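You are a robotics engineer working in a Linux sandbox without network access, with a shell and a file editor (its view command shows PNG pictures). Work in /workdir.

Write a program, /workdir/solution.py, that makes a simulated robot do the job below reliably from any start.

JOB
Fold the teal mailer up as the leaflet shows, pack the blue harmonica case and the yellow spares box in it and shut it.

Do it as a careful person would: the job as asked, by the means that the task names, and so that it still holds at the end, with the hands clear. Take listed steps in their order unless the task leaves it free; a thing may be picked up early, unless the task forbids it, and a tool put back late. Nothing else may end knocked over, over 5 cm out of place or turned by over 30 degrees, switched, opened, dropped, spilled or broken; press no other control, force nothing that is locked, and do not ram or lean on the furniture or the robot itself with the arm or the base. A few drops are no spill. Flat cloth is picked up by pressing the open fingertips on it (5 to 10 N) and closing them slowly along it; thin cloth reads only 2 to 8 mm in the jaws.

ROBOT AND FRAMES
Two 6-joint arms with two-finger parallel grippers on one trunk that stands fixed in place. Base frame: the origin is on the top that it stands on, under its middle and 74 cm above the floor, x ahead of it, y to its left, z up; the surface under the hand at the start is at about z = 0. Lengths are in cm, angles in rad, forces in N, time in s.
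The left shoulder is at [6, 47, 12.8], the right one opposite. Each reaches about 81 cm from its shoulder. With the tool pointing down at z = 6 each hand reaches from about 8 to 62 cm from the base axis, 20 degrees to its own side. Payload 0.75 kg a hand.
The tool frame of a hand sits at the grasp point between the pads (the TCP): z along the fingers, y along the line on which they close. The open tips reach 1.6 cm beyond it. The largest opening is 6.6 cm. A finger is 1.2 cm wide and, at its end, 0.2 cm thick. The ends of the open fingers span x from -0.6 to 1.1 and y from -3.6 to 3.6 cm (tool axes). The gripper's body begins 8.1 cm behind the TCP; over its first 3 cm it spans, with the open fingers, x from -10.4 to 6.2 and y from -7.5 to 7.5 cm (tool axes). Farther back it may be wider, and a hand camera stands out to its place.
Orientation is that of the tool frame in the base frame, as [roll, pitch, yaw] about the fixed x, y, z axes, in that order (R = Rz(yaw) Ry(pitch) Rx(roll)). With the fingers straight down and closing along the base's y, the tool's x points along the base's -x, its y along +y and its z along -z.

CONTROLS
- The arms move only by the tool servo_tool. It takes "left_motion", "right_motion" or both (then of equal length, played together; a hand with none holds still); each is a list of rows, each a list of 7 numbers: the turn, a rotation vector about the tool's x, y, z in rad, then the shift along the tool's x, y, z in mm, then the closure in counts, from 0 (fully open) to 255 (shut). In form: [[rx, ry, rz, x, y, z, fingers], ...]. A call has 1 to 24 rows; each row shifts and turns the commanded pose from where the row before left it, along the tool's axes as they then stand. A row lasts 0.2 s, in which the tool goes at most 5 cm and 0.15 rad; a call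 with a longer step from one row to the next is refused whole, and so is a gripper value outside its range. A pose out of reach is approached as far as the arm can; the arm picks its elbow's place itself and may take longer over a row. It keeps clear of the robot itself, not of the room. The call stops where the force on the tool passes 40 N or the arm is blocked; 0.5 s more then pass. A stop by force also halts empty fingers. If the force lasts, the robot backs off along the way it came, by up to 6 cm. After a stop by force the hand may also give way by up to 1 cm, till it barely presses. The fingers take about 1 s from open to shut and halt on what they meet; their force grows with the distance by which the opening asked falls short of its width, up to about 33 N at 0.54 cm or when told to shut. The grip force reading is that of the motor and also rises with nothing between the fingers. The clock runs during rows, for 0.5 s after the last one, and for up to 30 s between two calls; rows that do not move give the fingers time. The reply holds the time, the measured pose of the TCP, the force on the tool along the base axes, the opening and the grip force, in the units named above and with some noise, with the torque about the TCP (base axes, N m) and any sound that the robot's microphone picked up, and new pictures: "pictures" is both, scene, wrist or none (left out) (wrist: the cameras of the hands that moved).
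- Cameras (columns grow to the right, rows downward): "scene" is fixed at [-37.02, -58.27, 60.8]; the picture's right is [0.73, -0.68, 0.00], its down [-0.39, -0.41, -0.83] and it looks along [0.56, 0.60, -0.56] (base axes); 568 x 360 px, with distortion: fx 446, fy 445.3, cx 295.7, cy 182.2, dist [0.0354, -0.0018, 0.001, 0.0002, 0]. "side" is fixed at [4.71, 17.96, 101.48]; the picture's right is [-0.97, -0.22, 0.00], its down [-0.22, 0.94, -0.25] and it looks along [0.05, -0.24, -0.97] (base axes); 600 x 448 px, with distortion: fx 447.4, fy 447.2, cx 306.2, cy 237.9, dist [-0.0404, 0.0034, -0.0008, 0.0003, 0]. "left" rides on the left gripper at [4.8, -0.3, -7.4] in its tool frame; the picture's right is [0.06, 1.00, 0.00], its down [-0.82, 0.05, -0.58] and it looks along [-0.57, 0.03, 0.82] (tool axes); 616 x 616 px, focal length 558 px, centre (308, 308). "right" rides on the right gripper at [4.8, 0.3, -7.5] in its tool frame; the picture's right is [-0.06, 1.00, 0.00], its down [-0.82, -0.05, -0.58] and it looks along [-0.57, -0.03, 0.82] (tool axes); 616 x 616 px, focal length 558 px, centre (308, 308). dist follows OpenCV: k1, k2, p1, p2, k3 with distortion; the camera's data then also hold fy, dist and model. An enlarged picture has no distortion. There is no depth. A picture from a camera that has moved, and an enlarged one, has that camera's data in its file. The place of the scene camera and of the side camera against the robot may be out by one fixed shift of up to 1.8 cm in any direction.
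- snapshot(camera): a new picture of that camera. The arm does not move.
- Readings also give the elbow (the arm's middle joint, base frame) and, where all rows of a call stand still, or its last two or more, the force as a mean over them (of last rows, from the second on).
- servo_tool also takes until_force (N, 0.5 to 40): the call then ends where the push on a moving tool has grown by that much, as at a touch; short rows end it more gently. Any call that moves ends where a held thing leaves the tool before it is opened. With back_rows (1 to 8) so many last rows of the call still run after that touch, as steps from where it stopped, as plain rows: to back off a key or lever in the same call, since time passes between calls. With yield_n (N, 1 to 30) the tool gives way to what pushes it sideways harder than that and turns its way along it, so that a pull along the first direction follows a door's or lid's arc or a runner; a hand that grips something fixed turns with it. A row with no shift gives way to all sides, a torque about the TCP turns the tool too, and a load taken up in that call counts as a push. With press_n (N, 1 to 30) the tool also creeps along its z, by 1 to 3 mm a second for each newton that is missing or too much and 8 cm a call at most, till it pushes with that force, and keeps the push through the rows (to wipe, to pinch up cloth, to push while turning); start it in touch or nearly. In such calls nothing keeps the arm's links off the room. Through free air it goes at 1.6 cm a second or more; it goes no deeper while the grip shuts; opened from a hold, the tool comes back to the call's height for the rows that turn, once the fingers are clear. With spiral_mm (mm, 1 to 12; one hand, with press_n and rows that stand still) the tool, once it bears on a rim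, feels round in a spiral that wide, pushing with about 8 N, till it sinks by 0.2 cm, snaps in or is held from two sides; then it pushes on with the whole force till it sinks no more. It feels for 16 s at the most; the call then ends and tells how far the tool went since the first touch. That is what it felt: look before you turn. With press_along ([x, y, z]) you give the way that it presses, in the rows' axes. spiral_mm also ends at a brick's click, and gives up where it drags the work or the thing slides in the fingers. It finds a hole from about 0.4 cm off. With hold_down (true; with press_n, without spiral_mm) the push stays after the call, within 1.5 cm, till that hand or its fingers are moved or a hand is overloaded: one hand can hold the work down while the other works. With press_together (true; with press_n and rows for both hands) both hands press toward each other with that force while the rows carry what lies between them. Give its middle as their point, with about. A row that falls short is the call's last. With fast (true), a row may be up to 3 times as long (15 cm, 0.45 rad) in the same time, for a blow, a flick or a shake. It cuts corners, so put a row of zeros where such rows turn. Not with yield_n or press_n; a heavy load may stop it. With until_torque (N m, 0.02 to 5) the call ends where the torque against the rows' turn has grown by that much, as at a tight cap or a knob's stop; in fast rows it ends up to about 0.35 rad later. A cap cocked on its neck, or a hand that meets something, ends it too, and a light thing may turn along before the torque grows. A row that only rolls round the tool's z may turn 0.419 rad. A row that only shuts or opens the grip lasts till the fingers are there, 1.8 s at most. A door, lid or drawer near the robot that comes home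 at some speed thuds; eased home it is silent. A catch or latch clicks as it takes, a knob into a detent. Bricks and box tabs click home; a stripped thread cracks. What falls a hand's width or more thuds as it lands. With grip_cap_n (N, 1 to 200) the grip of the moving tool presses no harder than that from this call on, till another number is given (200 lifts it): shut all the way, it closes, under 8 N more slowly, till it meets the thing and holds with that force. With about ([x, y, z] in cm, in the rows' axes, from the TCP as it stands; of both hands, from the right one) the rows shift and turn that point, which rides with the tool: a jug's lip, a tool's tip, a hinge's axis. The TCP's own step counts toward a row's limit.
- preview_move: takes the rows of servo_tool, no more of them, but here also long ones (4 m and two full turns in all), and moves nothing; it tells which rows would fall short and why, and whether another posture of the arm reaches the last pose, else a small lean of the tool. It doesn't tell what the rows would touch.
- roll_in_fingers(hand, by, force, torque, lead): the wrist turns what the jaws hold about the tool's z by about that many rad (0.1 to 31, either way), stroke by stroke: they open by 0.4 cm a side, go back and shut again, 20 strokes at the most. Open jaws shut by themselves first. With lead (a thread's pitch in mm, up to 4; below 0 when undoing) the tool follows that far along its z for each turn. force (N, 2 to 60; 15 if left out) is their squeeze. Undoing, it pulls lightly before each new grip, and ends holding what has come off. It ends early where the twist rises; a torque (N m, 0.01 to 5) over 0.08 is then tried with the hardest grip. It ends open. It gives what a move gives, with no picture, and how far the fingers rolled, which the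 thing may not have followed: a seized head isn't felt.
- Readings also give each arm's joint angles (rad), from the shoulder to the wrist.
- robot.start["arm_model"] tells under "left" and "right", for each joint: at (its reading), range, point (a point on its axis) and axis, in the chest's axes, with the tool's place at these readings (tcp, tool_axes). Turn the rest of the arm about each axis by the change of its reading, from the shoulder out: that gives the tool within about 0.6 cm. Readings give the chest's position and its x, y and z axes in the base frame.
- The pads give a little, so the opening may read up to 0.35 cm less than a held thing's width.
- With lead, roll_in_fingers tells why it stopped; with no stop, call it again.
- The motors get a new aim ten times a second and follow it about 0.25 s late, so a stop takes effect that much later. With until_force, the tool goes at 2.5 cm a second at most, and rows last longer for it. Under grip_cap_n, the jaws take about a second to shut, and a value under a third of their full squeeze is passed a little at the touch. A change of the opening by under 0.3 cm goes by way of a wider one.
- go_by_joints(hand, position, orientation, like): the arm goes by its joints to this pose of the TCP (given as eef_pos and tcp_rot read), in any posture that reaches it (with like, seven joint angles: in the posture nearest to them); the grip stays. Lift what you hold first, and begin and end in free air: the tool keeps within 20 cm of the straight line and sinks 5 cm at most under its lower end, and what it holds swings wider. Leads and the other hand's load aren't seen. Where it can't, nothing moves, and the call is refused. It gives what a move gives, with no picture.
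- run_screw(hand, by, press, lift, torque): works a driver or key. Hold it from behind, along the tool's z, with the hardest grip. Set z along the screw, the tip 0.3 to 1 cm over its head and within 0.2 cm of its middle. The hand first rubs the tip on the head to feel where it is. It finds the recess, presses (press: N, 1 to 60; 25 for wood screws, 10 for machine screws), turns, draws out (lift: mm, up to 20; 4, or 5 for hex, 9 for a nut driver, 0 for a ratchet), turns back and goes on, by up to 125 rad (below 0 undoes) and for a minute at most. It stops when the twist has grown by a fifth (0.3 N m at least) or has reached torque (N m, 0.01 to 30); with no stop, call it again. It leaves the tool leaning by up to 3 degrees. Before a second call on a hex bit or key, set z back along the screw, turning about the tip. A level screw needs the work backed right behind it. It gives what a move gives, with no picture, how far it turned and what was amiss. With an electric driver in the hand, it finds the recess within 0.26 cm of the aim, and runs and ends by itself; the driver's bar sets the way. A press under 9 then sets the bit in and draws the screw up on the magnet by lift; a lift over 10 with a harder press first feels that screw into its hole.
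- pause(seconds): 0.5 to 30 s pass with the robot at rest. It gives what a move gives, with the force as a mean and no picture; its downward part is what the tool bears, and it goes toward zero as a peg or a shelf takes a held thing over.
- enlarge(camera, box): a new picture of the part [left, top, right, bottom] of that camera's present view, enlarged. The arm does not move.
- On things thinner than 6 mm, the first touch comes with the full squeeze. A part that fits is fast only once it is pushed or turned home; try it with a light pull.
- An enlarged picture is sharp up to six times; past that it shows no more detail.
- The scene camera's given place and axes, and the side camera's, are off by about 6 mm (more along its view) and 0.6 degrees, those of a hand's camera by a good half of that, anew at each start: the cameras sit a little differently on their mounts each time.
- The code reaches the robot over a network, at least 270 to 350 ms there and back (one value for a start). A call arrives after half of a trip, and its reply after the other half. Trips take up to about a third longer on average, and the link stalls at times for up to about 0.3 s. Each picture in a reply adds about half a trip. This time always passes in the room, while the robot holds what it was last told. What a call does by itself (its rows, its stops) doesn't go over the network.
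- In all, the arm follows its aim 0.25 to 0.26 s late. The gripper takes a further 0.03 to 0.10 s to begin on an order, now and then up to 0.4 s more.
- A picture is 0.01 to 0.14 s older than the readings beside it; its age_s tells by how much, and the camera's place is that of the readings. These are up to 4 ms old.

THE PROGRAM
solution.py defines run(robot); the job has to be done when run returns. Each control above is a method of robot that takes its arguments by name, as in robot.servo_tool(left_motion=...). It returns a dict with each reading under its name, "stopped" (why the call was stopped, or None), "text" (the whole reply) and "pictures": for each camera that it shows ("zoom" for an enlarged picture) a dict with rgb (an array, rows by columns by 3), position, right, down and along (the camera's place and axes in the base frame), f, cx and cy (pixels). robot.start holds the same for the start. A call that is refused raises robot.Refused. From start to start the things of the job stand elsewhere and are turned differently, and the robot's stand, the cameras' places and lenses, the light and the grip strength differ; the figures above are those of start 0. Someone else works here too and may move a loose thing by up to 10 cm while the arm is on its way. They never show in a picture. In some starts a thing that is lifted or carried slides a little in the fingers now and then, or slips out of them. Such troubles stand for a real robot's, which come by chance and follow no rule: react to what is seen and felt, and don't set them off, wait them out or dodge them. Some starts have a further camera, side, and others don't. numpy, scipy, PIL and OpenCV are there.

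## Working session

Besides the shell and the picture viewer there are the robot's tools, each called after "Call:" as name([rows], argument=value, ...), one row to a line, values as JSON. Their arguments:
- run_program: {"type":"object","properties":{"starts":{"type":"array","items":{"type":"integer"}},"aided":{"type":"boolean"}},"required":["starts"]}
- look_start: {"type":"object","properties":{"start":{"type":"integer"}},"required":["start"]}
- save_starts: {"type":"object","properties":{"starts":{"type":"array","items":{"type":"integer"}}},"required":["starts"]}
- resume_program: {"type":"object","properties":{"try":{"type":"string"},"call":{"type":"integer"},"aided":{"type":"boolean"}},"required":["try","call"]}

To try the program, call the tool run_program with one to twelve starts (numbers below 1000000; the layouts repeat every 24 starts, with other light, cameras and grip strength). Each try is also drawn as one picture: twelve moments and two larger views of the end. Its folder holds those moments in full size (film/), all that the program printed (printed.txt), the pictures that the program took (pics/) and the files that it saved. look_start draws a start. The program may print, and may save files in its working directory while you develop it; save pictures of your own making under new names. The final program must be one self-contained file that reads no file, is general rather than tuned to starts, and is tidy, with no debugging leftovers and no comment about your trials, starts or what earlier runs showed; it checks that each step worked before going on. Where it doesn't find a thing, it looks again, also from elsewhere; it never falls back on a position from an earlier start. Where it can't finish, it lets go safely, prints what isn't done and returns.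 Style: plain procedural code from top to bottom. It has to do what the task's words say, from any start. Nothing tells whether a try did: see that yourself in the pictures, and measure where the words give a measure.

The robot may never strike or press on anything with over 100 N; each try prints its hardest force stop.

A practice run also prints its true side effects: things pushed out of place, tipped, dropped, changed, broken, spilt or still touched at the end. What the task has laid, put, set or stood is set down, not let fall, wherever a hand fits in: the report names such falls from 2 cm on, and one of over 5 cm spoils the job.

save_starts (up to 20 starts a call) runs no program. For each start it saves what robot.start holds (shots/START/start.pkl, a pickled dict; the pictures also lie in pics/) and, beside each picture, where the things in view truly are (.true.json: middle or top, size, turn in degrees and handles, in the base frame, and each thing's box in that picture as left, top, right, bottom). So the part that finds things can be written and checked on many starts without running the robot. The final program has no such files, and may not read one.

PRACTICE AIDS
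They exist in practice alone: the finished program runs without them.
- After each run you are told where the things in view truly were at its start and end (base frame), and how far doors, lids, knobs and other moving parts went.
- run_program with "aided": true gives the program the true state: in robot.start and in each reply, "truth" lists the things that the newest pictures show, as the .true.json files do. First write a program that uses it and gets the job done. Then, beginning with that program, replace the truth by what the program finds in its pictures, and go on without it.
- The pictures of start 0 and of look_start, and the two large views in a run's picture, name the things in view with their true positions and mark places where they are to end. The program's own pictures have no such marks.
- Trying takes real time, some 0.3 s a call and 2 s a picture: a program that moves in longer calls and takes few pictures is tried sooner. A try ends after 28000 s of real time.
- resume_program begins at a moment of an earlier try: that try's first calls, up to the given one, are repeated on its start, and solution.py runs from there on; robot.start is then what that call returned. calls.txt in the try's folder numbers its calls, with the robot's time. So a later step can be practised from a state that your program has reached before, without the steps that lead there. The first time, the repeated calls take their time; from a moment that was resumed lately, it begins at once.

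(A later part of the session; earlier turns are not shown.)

```bash
cd /workdir; cat src/e_see.py src/f_start.py
```

```text
# ---------------------------------------------------------------- seeing

def rim(outline, step=0.5):
    """Points along an outline, and the outward direction at each."""
    corners = np.array(outline, float)
    sense = np.sign(cv2.contourArea(corners.astype(np.float32), True))
    points, outward = [], []
    for a, b in zip(corners, np.roll(corners, -1, axis=0)):
        n = 1 + int(np.linalg.norm(b - a) / step)
        points += list(np.linspace(a, b, n, endpoint=False))
        outward += [sense * unit([b[1] - a[1], a[0] - b[0]])] * n
    return np.array(points), np.array(outward)


RIMS = {name: rim(panel[3]) for name, panel in PANELS.items()}
IS_CUT = np.concatenate([np.min([np.max((points + 0.15 * outward) @ edges[:, :2].T + edges[:, 2], axis=1)
                                 for edges in HULLS.values()], axis=0) > 0.01 for points, outward in RIMS.values()])
MOUNT = {hand: (np.array([4.8, -0.28 * s, -9.12]), Rotation.from_euler('ZYZ', [176.6 * s, 35.1, -90], True).as_matrix())
         for hand, s in SIDE.items()}
PAD = rim([(-0.15, -0.05), (0.85, -0.05), (2.71, -5.55), (-1.12, -5.55)], 0.1)
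CAMERAS = {}
SHRINK = 3


def axes_of(picture):
    return np.column_stack([picture['right'], picture['down'], picture['along']])


def view_of(camera, picture):
    """A picture sorted into the card's teal, its thin brown cut edges and the bare bench; the grey arms count as none."""
    r, g, b = cv2.GaussianBlur(picture['rgb'].astype(np.float32), (0, 0), 1).transpose(2, 0, 1)
    green, warmth = (g - r) / (g + r + 15), (r - b) / (r + b + 60)
    teal = (green > 0.09) & (b > 0.6 * g) & (b < 1.25 * g)
    wood = (r > 1.08 * g) & (r < 1.4 * g) & (r > b + 45) & (r < 2.8 * b)
    warm, bright = (np.median(warmth[wood]), np.median(r[wood])) if wood.mean() > 0.02 else (0.24, 220)
    bare = (warmth > 0.75 * warm) & (r > 1.06 * g) | (r > max(0.95 * bright, 150)) & ~teal
    broad = 25 if camera in HANDS else 9
    filled = cv2.morphologyEx(green, cv2.MORPH_CLOSE, np.ones((broad, broad)))
    cuts = cv2.GaussianBlur(((filled > 0.15) & (green < 0.5 * filled)).astype(np.float32), (0, 0), broad / 2.5)
    view = dict(picture, camera=camera, axes=axes_of(picture), teal=teal, bare=bare, cuts=np.minimum(3 * cuts, 1),
                votes=cv2.resize(teal.astype(np.float32) - bare, None, None, 1 / SHRINK, 1 / SHRINK, cv2.INTER_AREA))
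    if camera in HANDS and 'q' not in view:
        place, axes = MOUNT[camera]
        R = view['axes'] @ axes.T
        view['q'] = inverse(camera, view['position'] - R @ place, R, read_joints(camera), AS_READ)
    return view


def project(view, known, points):
    """Pixels of the points, and how many pixels a cm is wide at each."""
    camera, pivot, axes, behind = view['camera'], view['position'], view['axes'], 0
    if camera in HANDS:
        pivot, R = forward(camera, view['q'], known[camera + ' arm'])[:2]
        axes, behind = R @ MOUNT[camera][1], MOUNT[camera][0] @ MOUNT[camera][1]
    error = known[camera + ' camera']
    local = (points - pivot) @ (axes @ turn(error[3:])) - behind - error[:3]
    scale = view['f'] / np.where(local[:, 2] > 1, local[:, 2], np.nan)
    return local[:, :2] * scale[:, None] + [view['cx'] - 0.5, view['cy'] - 0.5], scale


def take_view(robot, camera, points):
    """A new picture; of a fixed camera only the part round those points, enlarged."""
    if camera in HANDS:
        return view_of(camera, robot.snapshot(camera=camera)['pictures'][camera])
    pixels = project(CAMERAS[camera], KNOWN, points)[0]
    whole = np.array(CAMERAS[camera]['rgb'].shape[1::-1])
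    size = whole * np.clip(((np.ptp(pixels, axis=0) + 50) / whole).max(), 0.2, 0.95)
    corner = np.clip((pixels.min(axis=0) + pixels.max(axis=0) - size) / 2, 0, whole - size)
    box = [int(x) for x in (*corner, *(corner + size))]
    return view_of(camera, robot.enlarge(camera=camera, box=box)['pictures']['zoom'])


def card_rims(known):
    """For each panel its rim points, their outward directions and its normal, in the base frame."""
    B, origin = box_frame(known['place'])
    return [(origin + B @ t + RIMS[name][0] @ (B @ R[:, :2]).T, RIMS[name][1] @ (B @ R[:, :2]).T, B @ R[:, 2])
            for name, (R, t) in panel_frames(known).items()]


def near_faces(view, rims):
    return [points + CARD / 2 * np.sign(normal @ (view['position'] - points[0])) * normal for points, _, normal in rims]


def cover(view, known, faces, shrink):
    """The pixels that those faces would cover."""
    mask = np.zeros(np.round(np.array(view['teal'].shape) / shrink).astype(int), np.uint8)
    pixels = (project(view, known, np.vstack(faces))[0] + 0.5) / shrink - 0.5
    for face in np.split(pixels, np.cumsum([len(face) for face in faces])):
        face = face[np.isfinite(face[:, 0])]
        if len(face):
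            cv2.fillPoly(mask, [np.round(16 * face).astype(np.int32)], 1, shift=4)
    return mask


def card_votes(views, known):
    """The teal, less the bare bench, that the card would cover in those views, in square cm, and the cut edges it meets."""
    rims, total = card_rims(known), 0
    cut = np.vstack([points for points, _, _ in rims])[IS_CUT]
    for view in views:
        pixel = SHRINK * np.linalg.norm(view['position'] - box_frame()[1]) / view['f']
        total += pixel ** 2 * np.sum(view['votes'] * cover(view, known, near_faces(view, rims), SHRINK))
        total += np.sum(pixels_of(view['cuts'], project(view, known, cut)[0]))
    return total


def varied(spreads, x):
    """What is known, with each figure named in `spreads` changed by x times its spread."""
    known = dict(KNOWN)
    for (key, spread), part in zip(spreads.items(), np.split(x, np.cumsum([np.size(s) for s in spreads.values()]))):
        known[key] = known[key] + spread * part.reshape(np.shape(spread))
    return known


def climb(score, x, steps, ways=None):
    """Change x along one way at a time (by default one figure), by ever smaller steps, while the score rises."""
    best, ways = score(x), np.eye(len(x)) if ways is None else ways
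    for step in steps:
        rising = True
        while rising:
            rising = False
            for change in np.vstack([ways, -ways]) * step:
                value = score(x + change)
                if value > best:
                    x, best, rising = x + change, value, True
    return x, best


def pixels_of(image, pixels, outside=0):
    x, y = np.moveaxis(np.nan_to_num(pixels, nan=-9), -1, 0)
    return ndimage.map_coordinates(np.asarray(image, np.float32), [y, x], order=1, cval=outside)


def match_edges(view, known, reach):
    """Pair the rim points on the card's outline with the nearest edge from teal to bare bench."""
    rims = card_rims(known)
    faces = near_faces(view, rims)
    points, outward = np.vstack(faces), np.vstack([r[1] for r in rims])
    pixels, scale = project(view, known, points)
    along = project(view, known, points + 0.1 * np.vstack([np.cross(r[1], r[2]) for r in rims]))[0] - pixels
    across = along[:, ::-1] * [1, -1] / np.linalg.norm(along, axis=1)[:, None]
    across *= np.sign(np.sum((project(view, known, points + 0.1 * outward)[0] - pixels) * across, axis=1))[:, None]
    index = np.flatnonzero(np.isfinite(across[:, 0]))
    line = lambda cm, more=0: pixels[index, None] + (scale[index, None] * cm + more)[..., None] * across[index, None]
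    inside = pixels_of(cover(view, known, faces, 1), line(np.array([-0.3, 0.4, 0.8])))
    index = index[(inside[:, 0] > 0.5) & (inside[:, 1:] < 0.5).all(axis=1)]
    offsets = np.arange(-reach, reach, 0.02)
    teal = pixels_of(view['teal'], line(offsets)) > 0.5
    edge = teal[:, :-1] & ~teal[:, 1:] & (pixels_of(view['bare'], line(offsets[1:] + 0.3, 4)) > 0.5) \
        & (pixels_of(view['teal'], line(offsets[1:] - 0.2, -2)) > 0.5)
    nearest = np.where(edge, np.abs(offsets[1:]), 99).argmin(axis=1)
    found = edge.any(axis=1)
    return index[found], line(offsets[nearest, None] + 0.01)[found, 0], (across / scale[:, None])[index[found]]


def edge_misses(views, matches, known):
    rims = card_rims(known)
    return np.nan_to_num(np.concatenate([
        np.sum((project(view, known, np.vstack(near_faces(view, rims))[index])[0] - seen) * across, axis=1)
        for view, (index, seen, across) in zip(views, matches)]))


def fit_edges(views, spreads, x, reaches):
    """Draw the card's outline onto the edges in the views. Gives the length of outline that fits."""
    for reach in reaches:
        matches = [match_edges(view, varied(spreads, x), reach) for view in views]
        misses = edge_misses(views, matches, varied(spreads, x))
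        slopes = np.column_stack([(edge_misses(views, matches, varied(spreads, x + dx)) - misses) / 1e-4
                                  for dx in 1e-4 * np.eye(len(x))])
        step = np.zeros(len(x))
        for _ in range(5):
            weighted = slopes.T * 8 / (1 + ((misses + slopes @ step) / (0.25 * reach)) ** 2) ** 2
            step = -np.linalg.solve(weighted @ slopes + np.eye(len(x)), weighted @ misses + x)
        x = x + step
    KNOWN.update(varied(spreads, x))
    return 0.5 * np.sum(np.abs(misses + slopes @ step) < 0.15), 0.5 * len(misses)


def fit_fingers(hand, views):
    """Where the hand's camera sits on its mount, from the dark outline of the open fingers."""
    light = cv2.GaussianBlur(np.mean([np.log(view['rgb'][..., 1] + 10.) for view in views], axis=0), (0, 0), 1.5)
    place, axes = MOUNT[hand]

    def light_at(shift, gap):
        x, z = (PAD[0] + gap * PAD[1])[PAD[0][:, 1] > -5.4].T
        local = (np.vstack([np.c_[x, 0 * x + y, z] for y in (OPEN / 2, -OPEN / 2)]) - place) @ axes - shift
        return pixels_of(light, views[0]['f'] * local[:, :2] / local[:, 2:] + views[0]['cx'] - 0.5, np.nan)

    shift = np.zeros(3)
    for gap in (0.6, 0.25, 0.1, 0.04):
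        contrast = lambda x: sum(np.nanmean(np.minimum(light_at(x, g) - light_at(x, -g), 0.8)) for g in (gap, gap / 2))
        shift = climb(contrast, shift, (gap / 2, gap / 4))[0]
    KNOWN[hand + ' camera'] = np.r_[shift, 0, 0, 0]


def all_views(robot, points):
    return [take_view(robot, camera, points) for camera in CAMERAS]


def card_points():
    return np.vstack([points for points, _, _ in card_rims(KNOWN)])


def fit_card(views, folds):
    spreads = {'place': vec(2, 2, 5), **dict.fromkeys(folds, 12.)}
    score = lambda x: card_votes(views, varied(spreads, x)) - np.minimum(2 * x * x, 8 + np.abs(x)).sum()
    ways = np.eye(3 + len(folds))
    starts = sorted((np.array(list(np.ndindex(7, 7, 5))) - (3, 3, 2)) * (2, 2, 3) @ ways[:3], key=score)[-5:]
    x = max((climb(score, x, (1, 0.5), ways[:3])[0] for x in starts), key=score)
    for name, way in zip(folds, ways[3:]):
        x = max([x] + [x + way * (a - KNOWN[name]) / 12 for a in range(-40, 170, 8)], key=score)
    buckling = [0, 0, 0] + [{'back': -1, 'lid': 1.4}.get(name, 0) for name in folds]
    KNOWN.update(varied(spreads, climb(score, x, (1, 0.5, 0.25, 0.12), np.vstack([ways, buckling]))[0]))
    spreads.update({name: 4. if name in folds else 1.5 for name in PANELS if KNOWN[name] or name in folds})
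    fitting, seen = fit_edges(views, spreads, np.zeros(2 + len(spreads)), (1.2, 0.8, 0.5, 0.4, 0.4))
    return fitting > max(20, 0.42 * seen)


def watching(hand):
    return aim_at((0, 23 * SIDE[hand], 9), lean(90 * SIDE[hand], 60, 0), OPEN)


def look(robot, *folds):
    """Find the mailer's place anew, and the angles of the creases named; if need be, with the free hands out of the way."""
    before = dict(KNOWN)
    LAST['views'] = all_views(robot, card_points())
    if fit_card(LAST['views'], folds):
        return
    KNOWN.update(before)
    free = {hand: ARM[hand]['aim'] for hand in HANDS
            if ARM[hand]['aim'][0][2] > 2 and abs(width(hand) - ARM[hand]['aim'][2]) < 0.12}
    for hand in free:
        travel(robot, hand, drawn_back(watching(hand), 5))
    LAST['views'] = all_views(robot, BENCH)
    need(fit_card(LAST['views'], folds), 'the mailer is not to be seen clearly')
    for hand, aim in free.items():
        travel(robot, hand, aim)


def approach(robot, goals, *folds):
    """Bring hands to their goals at the loose mailer, and again if it has been moved meanwhile."""
    for _ in range(4):
        for hand, goal in goals().items():
            travel(robot, hand, goal)
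        before = KNOWN['place']
        look(robot, *folds)
        if np.all(np.abs(KNOWN['place'] - before) < (1, 1, 5)):
            return move(robot, {hand: [goal] for hand, goal in goals().items()})
    raise Failed('the mailer does not stay where it is')


def wake(robot):
    LAST.update(robot.start)
    KNOWN.update(dict.fromkeys(PANELS, 0.0), place=np.zeros(3))
    for camera, picture in robot.start['pictures'].items():
        CAMERAS[camera] = dict(picture, camera=camera, axes=axes_of(picture))
        KNOWN[camera + ' camera'] = np.zeros(6)
    for hand in HANDS:
        KNOWN[hand + ' arm'] = AS_READ
        ARM[hand]['sag'] = np.zeros(6)
        take_over(hand, OPEN)


# ---------------------------------------------------------------- finding the blank

# Views from which each arm's errors show best: spot on the blank, lean of the tool, distance of the camera.
SURVEY = {'right': [((7, -13), (-180, 40, -90), 32), ((13, -10), (-75, 90, 30), 32), ((7, 13), (-135, 70, 30), 26),
                    ((7, -13), (0, 50, 150), 20), ((7, 13), (-30, 50, 150), 32), ((22, 0), (-105, 30, 180), 32)],
          'left': [((13, 10), (90, 30, -150), 32), ((7, -13), (75, 40, 120), 32), ((7, 13), (45, 40, 90), 32),
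                   ((7, 13), (75, 70, -60), 26), ((7, 13), (135, 50, -90), 32), ((7, 13), (90, 70, 30), 32)]}
BENCH = np.array([(x, y, 0.) for x in range(-8, 40) for y in range(-46, 46)])


def aim_camera(hand, point, R, distance):
    place, axes = MOUNT[hand]
    return point - R @ (place + distance * axes[:, 2]), R, OPEN, np.zeros(3)


def park(robot, hand):
    s = SIDE[hand]
    travel(robot, hand, (vec(27, 28 * s - 9, 19), lean(90 * s, 80, 0), OPEN, np.zeros(3)))


def park_hands(robot):
    for hand in HANDS:
        park(robot, hand)


def search_blank(views):
    """Try the flat blank, turned every way, on the teal that the views show on the bench."""
    teal = sum(pixels_of(view['teal'], project(view, KNOWN, BENCH)[0]) for view in views) > 0.5
    if teal.sum() < 200:
        return False
    KNOWN['place'] = np.median(BENCH[teal], axis=0)
    spreads = {'place': vec(4, 4, 12)}
    tries = [climb(lambda x: card_votes(views, varied(spreads, x)), vec(-1.5 * cosd(a), -1.5 * sind(a), a / 12),
                   (1, 0.5, 0.25)) for a in range(-180, 180, 30)]
    x, area = max(tries, key=lambda found: found[1])
    KNOWN.update(varied(spreads, x))
    return area > 400


def calibrate(views):
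    """Fit the arms' and the cameras' errors together with the flat blank's place."""
    for hand in HANDS:
        fit_fingers(hand, [view for view in views if view['camera'] == hand])
    spreads = {'place': vec(3, 3, 3), **{hand + ' arm': np.repeat((0.025, 0.25), (6, 3)) for hand in HANDS}}
    close = [view for view in views if view['camera'] in HANDS]
    x = climb(lambda x: card_votes(close, varied(spreads, x)) - 5 * x @ x, np.zeros(21), (1, 0.5, 0.25))[0]
    spreads.update({camera + ' camera': np.repeat((0.1, 0.006) if camera in HANDS else (1.3, 0.01), 3) for camera in CAMERAS})
    fitting, seen = fit_edges(views, spreads, np.r_[x, np.zeros(6 * len(CAMERAS))], (4, 3, 2, 2, 1.5, 1, 0.7, 0.5, 0.4, 0.4))
    return fitting > max(400, 0.85 * seen)


def find_mailer(robot):
    fixed = [camera for camera in CAMERAS if camera not in HANDS]
    for attempt in range(3):
        KNOWN.update({key: 0 * value for key, value in KNOWN.items()})
        park_hands(robot)
        if not search_blank([take_view(robot, camera, BENCH) for camera in (CAMERAS if attempt else fixed)]):
            continue
        views = []
        for hand, survey in SURVEY.items():
            B, origin = box_frame()
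            for spot, leaning, distance in survey:
                aim = aim_camera(hand, origin + B @ vec(*spot, 0), lean(*leaning), distance)
                if clearances(hand, [aim])[0] > 2:
                    travel(robot, hand, aim)
                    views.append(take_view(robot, hand, None))
            park(robot, hand)
        if calibrate(views + all_views(robot, card_points())):
            return
    raise Failed('the flat mailer is not to be seen clearly')
```

```bash
cd /workdir; cat src/h_pack.py src/i_lid.py
```

```text
# ---------------------------------------------------------------- packing

# Size, and where it goes in the mailer: u, and how far the tool tips forward there to stay clear of the lid.
GOODS = {'yellow spares box': (vec(16.8, 3.8, 1.8), 3.15, 22), 'blue harmonica case': (vec(17, 4, 2.8), -1.1, 0)}
CUBE = np.array([np.roll([(a, b, c) for a, b in oblong(-0.5, 0.5, -0.5, 0.5)], axis, 1)
                 for axis in range(3) for c in (-0.5, 0.5)]) + (0, 0, 0.5)


def colour_of(name, view):
    r, g, b = cv2.GaussianBlur(view['rgb'].astype(np.float32), (0, 0), 1).transpose(2, 0, 1)
    if name.startswith('yellow'):
        return (g - b > 0.42 * (g + b + 15)) & (r > g) & (r < 1.7 * g)
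    return (b - r > 0.12 * (b + r + 15)) & (b > 1.15 * g)


def goods_faces(name, place):
    B, origin = box_frame(place)
    return list(origin + (0, 0, 0.35) + CUBE * GOODS[name][0] @ B.T)


def fit_goods(name, views, guesses):
    """The place (x, y, heading) at which the thing covers most of its colour, and how much that is, in square cm."""
    middle, rims, votes = vec(*guesses[0][:2], 1.5), card_rims(KNOWN), []
    for view in views:
        hiding = [p for p, _, normal in rims if (normal @ (view['position'] - p[0])) * (normal @ (middle - p[0])) < 0]
        against = (0.2 + 0.8 * (view['teal'] | view['bare'])) * (1 - cover(view, KNOWN, hiding, 1))
        pixel = 2 * np.linalg.norm(view['position'] - middle) / view['f']
        weight = pixel ** 2 * (1 if view['camera'] in HANDS else 0.3)
        votes.append(weight * cv2.resize(np.where(colour_of(name, view), 1, -against), None, None, 0.5, 0.5, cv2.INTER_AREA))
    scale = vec(1, 1, 8)
    score = lambda x: sum(np.sum(vote * cover(view, KNOWN, goods_faces(name, x * scale), 2)) for view, vote in zip(views, votes))
    x, area = climb(score, max((guess / scale for guess in guesses), key=score), (2, 1, 0.5, 0.2, 0.1, 0.05))
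    return x * scale, area


def search_goods(robot, name):
    """Look over the whole bench, with the left hand's camera from one side after the other."""
    for spot, azimuth in (((9, 22), 60), ((18, 15), 30), ((20, 0), 90)):
        travel(robot, 'left', aim_camera('left', vec(*spot, 0), lean(azimuth, 105, -45), 33))
        views = all_views(robot, BENCH)
        seen = sum(pixels_of(colour_of(name, view), project(view, KNOWN, BENCH + (0, 0, 2.5))[0]) for view in views)
        crowd = ndimage.gaussian_filter(seen.reshape(len(set(BENCH[:, 0])), -1), 3, mode='constant')
        place, area = fit_goods(name, views, [BENCH[crowd.argmax()] + (0, 0, a) for a in range(0, 180, 15)])
        if area > 20:
            return place
    raise Failed(f'the {name} is not to be seen')


def goods_grip(name, place, tilt, cant, along, up, opening):
    """The left hand across the thing: tipped along its length, canted about it, and that far from its middle.

    Near the arm's own foot the hand also leans away as it rises, which keeps the elbow off the shelves."""
    (B, origin), (_, breadth, height) = box_frame(place), GOODS[name][0]
    R = turn_x(up * np.interp(place[1], (20, 26), (0, 0.042))) @ B @ turn_x(np.radians(cant)) @ lean(0, 90 - tilt, 0)
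    z = max(0.6, height - 1.6 - abs(cant) / 50, 0.2 + max(opening, breadth) / 2 * sind(abs(cant)))
    return origin + B @ (along, 0, 0.4 + z + up) - 0.35 * R[:, 0], R, opening, np.zeros(3)


def choose_grip(robot, name, place):
    """The most upright grip that has room and is in reach with a little to spare; by an end only if need be."""
    steep = 7 * GOODS[name][0][2]
    grips = [(place + (0, 0, a), tilt + 2 * along, cant, along) for a in (0, 180) for tilt in (0, -12, 12)
             for along in (0, -6.5, 6.5) for cant in ((0, -steep, steep) if along else (0, -8, 8))]
    gaps = clearances('left', [goods_grip(name, *grip, 5, OPEN) for grip in grips])
    costs = [abs(tilt - 2) / 40 + abs(cant) / 12 + abs(along) / 4 for _, tilt, cant, along in grips] - np.minimum(gaps, 1.6)
    for place, *way in [grips[k] for k in np.argsort(costs)]:
        if in_reach(robot, 'left', [goods_grip(name, place + (0, 0.5, 0), *way, up, OPEN) for up in (5, 0)]):
            return place, *way
    raise Failed(f'the {name} is out of reach')


def pick_goods(robot, name, place):
    """Gives the tool's tilt on the thing, or None if it is not in the fingers.

    A thing too near the arm's own foot is only drawn away from it, by one end."""
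    for _ in range(4):
        place, tilt, cant, along = choose_grip(robot, name, place)
        travel(robot, 'left', goods_grip(name, place, tilt, cant, along, 5, OPEN))
        before, (place, area) = place, fit_goods(name, all_views(robot, np.vstack(goods_faces(name, place))), [place])
        if area < 15:
            return None
        if np.all(np.abs(place - before) < (1, 1, 8)):
            break
    grip = lambda up, opening: goods_grip(name, place, tilt, cant, along, up, opening)
    move(robot, {'left': [grip(3, 6), grip(0, 6)]}, speed=6)
    settle(robot, 'left', within=0.2)
    move(robot, {'left': [grip(0, 0)] * 4})
    LAST['carrying'] = 1.4 < width('left') < 4.4 and not along
    lifting = [grip(5, 0), (vec(14, 17, 13), *grip(0, 0)[1:])]
    if LAST['carrying'] and move(robot, {'left': lifting}, speed=12) and width('left') > 1.4:
        return tilt
    LAST['carrying'] = False
    if along:
        move(robot, {'left': [shifted('left', (0, -4.5, 0.2))]}, speed=4)
    move(robot, {'left': [shifted('left', opening=5.5)] * 4 + [shifted('left', (0, 0, 5), 5.5)]})
    return None


def lies_inside(place):
    B, origin = box_frame()
    return np.all(np.abs((place - origin)[:2] @ B[:2, :2]) < (4.5, 2))


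def tilt_in_fingers(name, view, tilt):
    """The tool's tilt on the held thing, from its outline in the hand's camera: it may have turned between the pads."""
    (_, breadth, height), (tip, R) = GOODS[name][0], forward('left', view['q'])[:2]
    top = np.array([(*corner, min(height - 0.6, 1.6)) for corner in oblong(-8, 5, -breadth / 2, breadth / 2)])
    coloured = colour_of(name, view)
    votes = np.where(coloured, 1, -0.5) * (coloured.mean(axis=1) > 0.14)[:, None]
    face = lambda x: tip + (top + (0, *x[1:])) @ lean(0, 90 - tilt - 8 * x[0], 0) @ R.T
    score = lambda x: np.sum(votes * cover(view, KNOWN, [face(x)], 1)) - 100 * x @ x
    turned = 8 * climb(score, np.zeros(3), (1, 0.5, 0.2, 0.1, 0.04), np.vstack([np.eye(3), (1, 0, 0.25), (1, 0, -0.25)]))[0][0]
    return np.clip(tilt + turned, -12, 20) if abs(turned) > 6 else tilt


def stow_goods(robot, name, tilt):
    """Lay the thing midway between the side walls, to leave room for the wings: it touches one and comes back by its play."""
    (length, breadth, height), u, tip_over = GOODS[name]
    held_at = max(0.6, height - 1.6)
    down = CARD + held_at * cosd(tip_over) + breadth / 2 * sind(tip_over)
    inside = lambda u, z, a, opening=0: aim_at((u, 0, z), turn_y(-np.radians(a)) @ lean(90, 90 - tilt, 0), opening)
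    if not move(robot, {'left': [aim_at((-5, 8, 13), lean(90, 90 - tilt, 0))]}, by_joints=True):
        return False
    look(robot)
    tilt = tilt_in_fingers(name, take_view(robot, 'left', None), tilt)
    move(robot, {'left': [aim_at((-4, 4, 13), lean(90, 90 - tilt, 0)), inside(-2.8, 11, 0)]})
    settle(robot, 'left', within=0.2)
    entry = -2.2 + 0.14 * tip_over, 7, tip_over
    lowering = [inside(*entry)] + [inside(u - 0.4, down + z, tip_over) for z in (1.5, 0.8, 0.3, 1.5)]
    if width('left') < 1.4 or not move(robot, {'left': lowering}, speed=6):
        return False
    for aside in (-1.9, INNER_V - length / 2 - 0.1):
        KNOWN['place'] = KNOWN['place'] + aside * box_frame()[0][:, 1]
        move(robot, {'left': [inside(u - 0.4, down + 1.5, tip_over)]}, speed=3)
        settle(robot, 'left')
    move(robot, {'left': [inside(u, down, tip_over)]}, speed=3)
    settle(robot, 'left', within=0.3)
    move(robot, {'left': [inside(u - 0.01 * tip_over, down, tip_over, breadth + 0.6)] * 4})
    move(robot, {'left': [inside(*entry, breadth + 0.6), inside(-2.8, 10, 0, breadth + 0.6), inside(-2.8, 13, 0, OPEN)]}, speed=8)
    look(robot)
    B, origin = box_frame()
    place, area = fit_goods(name, LAST['views'], [origin + B @ (u, 0, 0) + (0, 0, KNOWN['place'][2] + 90)])
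    return area > 10 and lies_inside(place)


def pack_one(robot, name):
    for _ in range(6):
        place = search_goods(robot, name)
        if lies_inside(place):
            return
        tilt = pick_goods(robot, name, place)
        stowed = tilt is not None and stow_goods(robot, name, tilt)
        LAST['carrying'] = False
        if stowed:
            return
    raise Failed(f'the {name} does not get into the mailer')


def pack_goods(robot):
    for name in GOODS:
        pack_one(robot, name)


# ---------------------------------------------------------------- the lid

def wall_grip(hand, z, opening):
    s = SIDE[hand]
    return aim_at((-1.4 - 0.36 * z, 10 * s, z), turn_y(np.radians(-20)) @ lean(90 * s, 90, -90 * s), opening)


def hold_side_wall(robot, hand):
    approach(robot, lambda: {hand: wall_grip(hand, 9.5, 3.2)})
    settle(robot, hand, within=0.3)
    move(robot, {hand: [wall_grip(hand, 4, 3.2)]}, speed=8)
    settle(robot, hand, within=0.2)
    move(robot, {hand: [wall_grip(hand, 4, 0)] * 4})
    need(0.5 < width(hand) < 1.3, f'the {hand} wall is not in the fingers')


def release_side_wall(robot, hand):
    opened = shifted(hand, opening=3.2)
    move(robot, {hand: [opened] * 3 + [drawn_back(opened, 6)]})


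def tuck_grip(angle, opening=0.0):
    R, t = panel_frames({'tuck': angle})['tuck']
    return aim_at(t + R @ (TUCK_U + 3, 6.8, 0), R @ lean(90, 0, -90), opening)


def wing_grip(hand, angle, opening=0.0):
    s, (R, t) = SIDE[hand], panel_frames({hand + ' wing': angle})[hand + ' wing']
    slant = np.interp(angle, (50, 105), (34, 42))
    return aim_at(t + R @ (LID_U + 5.9, s * (LID_V + 4.6), 0), R @ lean(s * slant, 0, 90 * s), opening)


def crease(robot, hand, flap, grip):
    """Pinch a flap of the upright lid and bend it past square; it springs back about half the way."""
    for _ in range(3):
        start = int(KNOWN[flap])
        travel(robot, hand, drawn_back(grip(start, 5), 4.5))
        move(robot, {hand: [grip(start, 5)]}, speed=8)
        settle(robot, hand, within=0.3)
        move(robot, {hand: [grip(start)] * 5})
        if width(hand) > 0.1:
            move(robot, {hand: [grip(a) for a in (*range(start, 106, 5), *[106] * 6)]})
            move(robot, {hand: [grip(a) for a in range(100, 57, -6)]})
            KNOWN[flap] = 54
        opened = shifted(hand, opening=2.5)
        move(robot, {hand: [opened] * 3 + [drawn_back(opened, 5)]})
        look(robot, flap, 'lid')
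        if KNOWN[flap] > 35:
            return
    raise Failed(f'the {flap} does not take a crease')


def crease_lid_flaps(robot):
    travel(robot, 'left', drawn_back(tuck_grip(0, 5), 7))
    hold_side_wall(robot, 'right')
    slide(robot, ['right'], (24.5, -3, 0), 'lid')
    crease(robot, 'left', 'tuck', tuck_grip)
    crease(robot, 'left', 'left wing', lambda *figures: wing_grip('left', *figures))
    hold_side_wall(robot, 'left')
    release_side_wall(robot, 'right')
    crease(robot, 'right', 'right wing', lambda *figures: wing_grip('right', *figures))
    release_side_wall(robot, 'left')


def straddle(hand, lid, wing, tuck=55, above=1.5):
    """One fingertip on the outside of the wing, the other on the tuck flap, by which it draws the lid down."""
    s, folds = SIDE[hand], {'lid': lid, hand + ' wing': wing, 'tuck': tuck}
    on_wing = on_panel(hand + ' wing', folds, (LID_U + 7.6, s * (LID_V + 3), -0.2))
    span = on_panel('tuck', folds, (TUCK_U + 2.5, 0, -0.2 - above)) - on_wing
    span[1] = -2.3 * s
    y, outward = unit(span), vec(0, s, lid / 130)
    z = -unit(outward - y * (y @ outward))
    flip = -np.sign(np.cross(y, z)[0])
    R = np.column_stack([flip * np.cross(y, z), flip * y, z])
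    return aim_at(on_wing, R, min(OPEN, np.linalg.norm(span) - 0.2), finger=-flip)


def lead_wings_in(robot):
    """Hold both wings in past square and draw the lid down so far that, sprung back, it keeps them between the walls."""
    both = lambda way, speed: move(robot, {hand: [straddle(hand, *step) for step in way] for hand in HANDS}, speed=speed)
    for _ in range(3):
        approach(robot, lambda: {hand: drawn_back(straddle(hand, KNOWN['lid'], 55), 2.5) for hand in HANDS})
        settle(robot, *HANDS, within=0.3)
        start = int(KNOWN['lid'])
        both([(start, wing) for wing in (55, 70, 85, 100)], 3)
        both([(start, 102, 55, 0), (start, 102, 85, 0)], 3)
        both([(lid, 102, 88, 0) for lid in (*range(start, 28, 4), 28)], 3)
        both([(lid, 102 if lid < 44 else 98, 84, 0) for lid in range(30, 59, 4)], 3)
        robot.pause(seconds=2)
        both([(56, 72, 80, 0), (45, 72, 75)], 5)
        move(robot, {hand: [drawn_back(straddle(hand, 40, 72, 75), 4)] for hand in HANDS}, speed=5)
        KNOWN.update({'back': 90, 'lid': 35, 'left wing': 88, 'right wing': 88})
        look(robot, 'lid', 'tuck', 'left wing', 'right wing')
        if KNOWN['lid'] > 22 and min(KNOWN['left wing'], KNOWN['right wing']) > 72:
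            return
    raise Failed('the wings are not inside')


def closing(angle, radius, slope, opening, force=0):
    """The left hand astride the lid's front edge, its rear fingertip at that angle and radius round the lid's hinge."""
    y = vec(cosd(slope), 0, sind(slope))
    z = vec(sind(slope) * cosd(22), -sind(22), -cosd(slope) * cosd(22))
    flip = np.sign(np.cross(y, z)[1])
    R = np.column_stack([flip * np.cross(y, z), flip * y, z])
    point = (HALF_U - radius * sind(angle), 0, WALL + CARD / 2 + radius * cosd(angle))
    return aim_at(point, R, opening, (0, 0, -force), flip)


def press_lid_home(robot):
    """With the right hand behind the mailer, one left finger leads the tuck flap in and the other presses the lid."""
    backing = lambda u: aim_at((u, 0, 6), lean(-45, 40, 30))
    approach(robot, lambda: {'right': backing(8.5), 'left': closing(5, 14, 0, 6)}, 'lid')
    settle(robot, *HANDS, within=0.3)
    move(robot, {'right': [backing(6.3)]}, speed=3)
    tipping = [(8, 9.7, 0, 6), (22, 9.7, 0, 6), (35, 9.6, 10, 6)]
    leading = [(38, 9, 30, 5.3), (40, 8.3, 38, 5), (49, 7.6, 38, 5), (60, 7.1, 38, 5)]
    pressing = [(68, 8, 30, 5.3), (72, 8.3, 15, 6), *[(a, 8.7, 15, 6) for a in (78, 84, 90)], *[(90, 8.7, 15, 6, 7)] * 8]
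    squaring = [(90, 8.7, 15, opening, 7) for opening in (5, 4, 3.3, 2.8, 2.8, 2.8, 2.8, 4.5, 4.5)]
    for stretch in (tipping, leading, pressing):
        move(robot, {'left': [closing(*step) for step in stretch]}, speed=3)
    move(robot, {'left': [closing(*step) for step in squaring], 'right': [backing(5.9)]}, speed=3)
    move(robot, {'left': [shifted('left'), drawn_back(ARM['left']['aim'], 6)]}, speed=6)
    move(robot, {'right': [backing(8)]}, speed=6)


def shut_lid(robot):
    for _ in range(3):
        press_lid_home(robot)
        KNOWN.update({'lid': 90, 'tuck': 88, 'left wing': 89, 'right wing': 89})
        for hand in HANDS:
            travel(robot, hand, drawn_back(watching(hand), 3))
        look(robot, 'lid', 'tuck')
        if KNOWN['lid'] > 82 and KNOWN['tuck'] > 75:
            return
    raise Failed('the lid does not stay shut')
```

```bash
cd /workdir; cat src/*.py > solution.py; python3 -m pyflakes solution.py 2>&1 | head; wc -l solution.py; awk 'length>130' solution.py | wc -l
```

```text
python3.13: No module named pyflakes
1510 solution.py
0
```

Call:
run_program(starts=[133,134,135,136,137,138,139,140,141,142,143,144])

```text
start 133: the program ran to its end; ended at 963 s after 534 calls; force stops 2, the hardest at 44 N; side effects: none; picture: runs/065_start133/film.png
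truly, at the start (base frame, cm): teal mailer middle [7.1, -17.5, 0.2], turned -111.0 degrees; blue harmonica case middle [12.1, 22.8, 1.8], turned -104.0 degrees; teal mailer inside top [7.5, -17.6, 0.3], turned -111.0 degrees; yellow spares box middle [5.1, 24.6, 1.3], turned -104.0 degrees; teal mailer tuck flap middle [32.6, -27.1, 0.2], turned to -0.0 degrees (shut 90.0, open 0.0); teal mailer left lid wing middle [28.6, -12.9, 0.2], turned to 0.0 degrees (shut 90.0, open 0.0); teal mailer lid middle [24.4, -24.0, 0.2], turned to -0.0 degrees (shut 90.0, open 0.0); mailer leaflet middle [54.2, -3.6, 13.3], turned -73.0 degrees; teal mailer left back ear middle [20.2, -9.0, 0.2], turned to 0.0 degrees (shut 90.0, open 0.0); teal mailer back wall middle [15.9, -20.8, 0.2], turned to -0.0 degrees (shut 90.0, open 0.0); red patch lead middle [41.2, 24.2, 0.3]; teal mailer right lid wing middle [20.1, -35.2, 0.2], turned to 0.0 degrees (shut 90.0, open 0.0); teal mailer left inner wall middle [14.9, 3.0, 0.2], turned to 0.0 degrees (shut 90.0, open 0.0); red plug middle [50.9, 21.8, 0.6], turned -90.0 degrees; teal mailer left wall top middle [13.5, -0.7, 0.2], turned to 0.0 degrees (shut 90.0, open 0.0); red plug middle [50.9, 26.4, 0.6], turned -90.0 degrees
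truly, at the end (base frame, cm): teal mailer middle [24.1, -2.4, 0.2], turned -90.0 degrees; blue harmonica case middle [22.8, -2.2, 1.7], turned -91.0 degrees; teal mailer inside top [24.5, -2.4, 0.3], turned -90.0 degrees; yellow spares box middle [27.7, -2.2, 1.2], turned -90.0 degrees; teal mailer left wall top middle [24.1, 7.7, 7.5], turned to 80.4 degrees (shut 90.0, open 0.0); teal mailer left outer wall middle [24.1, 8.0, 3.8], turned to 89.7 degrees (shut 90.0, open 0.0); teal mailer left lid wing middle [24.4, 6.9, 4.5], turned to 89.2 degrees (shut 90.0, open 0.0); teal mailer left inner wall middle [24.1, 7.3, 4.0], turned to 98.9 degrees (shut 90.0, open 0.0); teal mailer left back ear middle [27.2, 7.6, 3.6], turned to 89.5 degrees (shut 90.0, open 0.0); teal mailer left front ear middle [21.0, 7.7, 3.7], turned to 89.5 degrees (shut 90.0, open 0.0); trackball ball middle [24.8, -53.0, 3.1], turned 118.0 degrees; teal mailer lid middle [24.2, -2.4, 7.2], turned to 91.6 degrees (shut 90.0, open 0.0); red patch lead middle [41.2, 24.2, 0.3]; small white dish middle [24.8, -53.0, 1.0], turned -62.0 degrees; goods tray middle [8.6, 23.7, 0.6], turned 166.0 degrees; teal mailer back wall middle [29.7, -2.4, 3.8], turned to 90.8 degrees (shut 90.0, open 0.0)
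truly, parts that move: teal mailer tuck flap turns from 90 (shut) to 0 (open) degrees: -0 at the start, -0 to 108.4 on the way, 88 at the end; teal mailer left lid wing turns from 90 (shut) to 0 (open) degrees: 0 at the start, -9.3 to 110.1 on the way, 89.2 at the end; teal mailer lid turns from 90 (shut) to 0 (open) degrees: -0 at the start, -1.1 to 92.8 on the way, 91.6 at the end; teal mailer left back ear turns from 90 (shut) to 0 (open) degrees: 0 at the start, -41.5 to 139.6 on the way, 89.5 at the end; teal mailer back wall turns from 90 (shut) to 0 (open) degrees: -0 at the start, -0.1 to 148.5 on the way, 90.8 at the end; teal mailer right lid wing turns from 90 (shut) to 0 (open) degrees: 0 at the start, -1.5 to 106.9 on the way, 89.2 at the end; teal mailer left inner wall turns from 90 (shut) to 0 (open) degrees: 0 at the start, 0 to 110.4 on the way, 98.9 at the end; teal mailer left wall top turns from 90 (shut) to 0 (open) degrees: 0 at the start, 0 to 83.3 on the way, 80.4 at the end
The mailer is folded, packed and shut.

start 134: the program ran to its end; ended at 917 s after 488 calls; force stops 0; side effects: none; picture: runs/065_start134/film.png
truly, at the start (base frame, cm): teal mailer middle [7.6, -18.4, 0.2], turned -112.0 degrees; blue harmonica case middle [14.8, 24.6, 1.8], turned 1.0 degrees; teal mailer inside top [8.0, -18.5, 0.3], turned -112.0 degrees; yellow spares box middle [15.0, 17.4, 1.3], turned 1.0 degrees; red patch lead middle [41.2, 24.2, 0.3]; teal mailer left inner wall middle [15.7, 2.0, 0.2], turned to 0.0 degrees (shut 90.0, open 0.0); mailer leaflet middle [55.0, -13.6, 13.3], turned -87.0 degrees; teal mailer left lid wing middle [29.1, -14.1, 0.2], turned to 0.0 degrees (shut 90.0, open 0.0); teal mailer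 left back ear middle [20.7, -10.1, 0.2], turned to 0.0 degrees (shut 90.0, open 0.0); teal mailer left wall top middle [14.2, -1.7, 0.2], turned to 0.0 degrees (shut 90.0, open 0.0); teal mailer lid middle [24.8, -25.2, 0.2], turned to -0.0 degrees (shut 90.0, open 0.0); teal mailer left outer wall middle [12.8, -5.4, 0.2], turned to -0.0 degrees (shut 90.0, open 0.0); teal mailer tuck flap middle [32.9, -28.4, 0.2], turned to -0.0 degrees (shut 90.0, open 0.0); goods tray middle [14.9, 21.0, 0.6], turned -89.0 degrees; teal mailer back wall middle [16.3, -21.8, 0.2], turned to -0.0 degrees (shut 90.0, open 0.0); teal mailer right lid wing middle [20.3, -36.3, 0.2], turned to 0.0 degrees (shut 90.0, open 0.0)
truly, at the end (base frame, cm): teal mailer middle [24.9, -2.4, 0.2], turned -91.0 degrees; blue harmonica case middle [23.8, -2.2, 1.7], turned 88.0 degrees; teal mailer inside top [25.3, -2.4, 0.3], turned -91.0 degrees; yellow spares box middle [28.4, -2.4, 1.2], turned 89.0 degrees; teal mailer left wall top middle [25.1, 7.6, 7.5], turned to 84.8 degrees (shut 90.0, open 0.0); teal mailer left outer wall middle [25.1, 7.9, 3.8], turned to 89.6 degrees (shut 90.0, open 0.0); teal mailer left lid wing middle [25.4, 6.8, 4.5], turned to 89.2 degrees (shut 90.0, open 0.0); teal mailer left back ear middle [28.2, 7.5, 3.7], turned to 89.5 degrees (shut 90.0, open 0.0); teal mailer left inner wall middle [25.1, 7.2, 3.9], turned to 94.6 degrees (shut 90.0, open 0.0); teal mailer left front ear middle [21.9, 7.6, 3.7], turned to 89.5 degrees (shut 90.0, open 0.0); goods tray middle [14.9, 21.0, 0.6], turned -89.0 degrees; red patch lead middle [41.2, 24.2, 0.3]; trackball ball middle [27.7, -56.1, 3.1], turned 67.0 degrees; teal mailer lid middle [25.0, -2.4, 7.2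], turned to 92.3 degrees (shut 90.0, open 0.0); small white dish middle [27.7, -56.1, 1.0], turned -113.0 degrees; teal mailer back wall middle [30.5, -2.6, 3.8], turned to 90.2 degrees (shut 90.0, open 0.0)
truly, parts that move: teal mailer left inner wall turns from 90 (shut) to 0 (open) degrees: 0 at the start, 0 to 110 on the way, 94.6 at the end; teal mailer left lid wing turns from 90 (shut) to 0 (open) degrees: 0 at the start, -12 to 105.4 on the way, 89.2 at the end; teal mailer left back ear turns from 90 (shut) to 0 (open) degrees: 0 at the start, -44.1 to 144 on the way, 89.5 at the end; teal mailer left wall top turns from 90 (shut) to 0 (open) degrees: 0 at the start, 0 to 97.8 on the way, 84.8 at the end; teal mailer lid turns from 90 (shut) to 0 (open) degrees: -0 at the start, -1.9 to 93.4 on the way, 92.3 at the end; teal mailer left outer wall turns from 90 (shut) to 0 (open) degrees: -0 at the start, -0.1 to 90.2 on the way, 89.6 at the end; teal mailer tuck flap turns from 90 (shut) to 0 (open) degrees: -0 at the start, -0 to 110.6 on the way, 87.3 at the end; teal mailer back wall turns from 90 (shut) to 0 (open) degrees: -0 at the start, -0 to 150.7 on the way, 90.2 at the end
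The mailer is folded, packed and shut.

start 135: the program ran to its end; ended at 898 s after 485 calls; force stops 0; side effects: none; picture: runs/065_start135/film.png
truly, at the start (base frame, cm): teal mailer middle [9.0, -19.5, 0.2], turned -88.0 degrees; blue harmonica case middle [7.5, 22.0, 1.8], turned -180.0 degrees; teal mailer inside top [9.4, -19.5, 0.3], turned -88.0 degrees; yellow spares box middle [7.5, 29.2, 1.3], turned -180.0 degrees; red patch lead middle [41.2, 24.2, 0.3]; teal mailer left lid wing middle [26.9, -6.9, 0.2], turned to 0.0 degrees (shut 90.0, open 0.0); teal mailer lid middle [27.4, -18.8, 0.2], turned to -0.0 degrees (shut 90.0, open 0.0); teal mailer tuck flap middle [36.2, -18.5, 0.2], turned to -0.0 degrees (shut 90.0, open 0.0); red plug middle [50.9, 21.9, 0.6], turned -90.0 degrees; teal mailer right lid wing middle [27.9, -30.7, 0.2], turned to 0.0 degrees (shut 90.0, open 0.0); teal mailer back wall middle [18.3, -19.2, 0.2], turned to -0.0 degrees (shut 90.0, open 0.0); teal mailer left back ear middle [17.7, -6.7, 0.2], turned to 0.0 degrees (shut 90.0, open 0.0); red plug middle [50.9, 26.4, 0.6], turned -90.0 degrees; teal mailer right back ear middle [18.6, -31.7, 0.2], turned to 0.0 degrees (shut 90.0, open 0.0); mailer leaflet middle [56.0, -12.9, 13.3], turned -81.0 degrees; teal mailer left inner wall middle [8.1, 2.3, 0.2], turned to 0.0 degrees (shut 90.0, open 0.0)
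truly, at the end (base frame, cm): teal mailer middle [24.8, -2.7, 0.2], turned -90.0 degrees; blue harmonica case middle [23.6, -2.7, 1.7], turned -92.0 degrees; teal mailer inside top [25.2, -2.7, 0.3], turned -90.0 degrees; yellow spares box middle [28.3, -2.5, 1.2], turned -90.0 degrees; teal mailer left wall top middle [24.9, 7.3, 7.5], turned to 85.4 degrees (shut 90.0, open 0.0); teal mailer left outer wall middle [24.9, 7.7, 3.8], turned to 89.6 degrees (shut 90.0, open 0.0); teal mailer left lid wing middle [25.1, 6.6, 4.5], turned to 89.2 degrees (shut 90.0, open 0.0); teal mailer left back ear middle [28.0, 7.3, 3.6], turned to 89.5 degrees (shut 90.0, open 0.0); teal mailer left inner wall middle [24.9, 7.0, 3.9], turned to 94.0 degrees (shut 90.0, open 0.0); teal mailer left front ear middle [21.7, 7.4, 3.7], turned to 89.5 degrees (shut 90.0, open 0.0); red patch lead middle [41.2, 24.2, 0.3]; teal mailer lid middle [24.9, -2.7, 7.2], turned to 92.0 degrees (shut 90.0, open 0.0); trackball ball middle [28.7, -56.8, 3.1], turned 87.0 degrees; teal mailer back wall middle [30.4, -2.7, 3.8], turned to 90.4 degrees (shut 90.0, open 0.0); small white dish middle [28.7, -56.8, 1.0], turned -93.0 degrees; teal mailer right wall top middle [24.7, -12.7, 7.5], turned to 84.7 degrees (shut 90.0, open 0.0)
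truly, parts that move: teal mailer left lid wing turns from 90 (shut) to 0 (open) degrees: 0 at the start, -10.5 to 106.3 on the way, 89.2 at the end; teal mailer lid turns from 90 (shut) to 0 (open) degrees: -0 at the start, -1.3 to 95.7 on the way, 92 at the end; teal mailer tuck flap turns from 90 (shut) to 0 (open) degrees: -0 at the start, -0 to 109.1 on the way, 87.6 at the end; teal mailer right lid wing turns from 90 (shut) to 0 (open) degrees: 0 at the start, -0.6 to 106.6 on the way, 89.2 at the end; teal mailer back wall turns from 90 (shut) to 0 (open) degrees: -0 at the start, -0 to 148.6 on the way, 90.4 at the end; teal mailer left back ear turns from 90 (shut) to 0 (open) degrees: 0 at the start, -40.8 to 144.4 on the way, 89.5 at the end; teal mailer right back ear turns from 90 (shut) to 0 (open) degrees: 0 at the start, -28.4 to 145.5 on the way, 89.5 at the end; teal mailer left inner wall turns from 90 (shut) to 0 (open) degrees: 0 at the start, 0 to 109.7 on the way, 94 at the end
The mailer is folded, packed and shut.

start 136: the program ran to its end; ended at 950 s after 506 calls; force stops 0; side effects: none; picture: runs/065_start136/film.png
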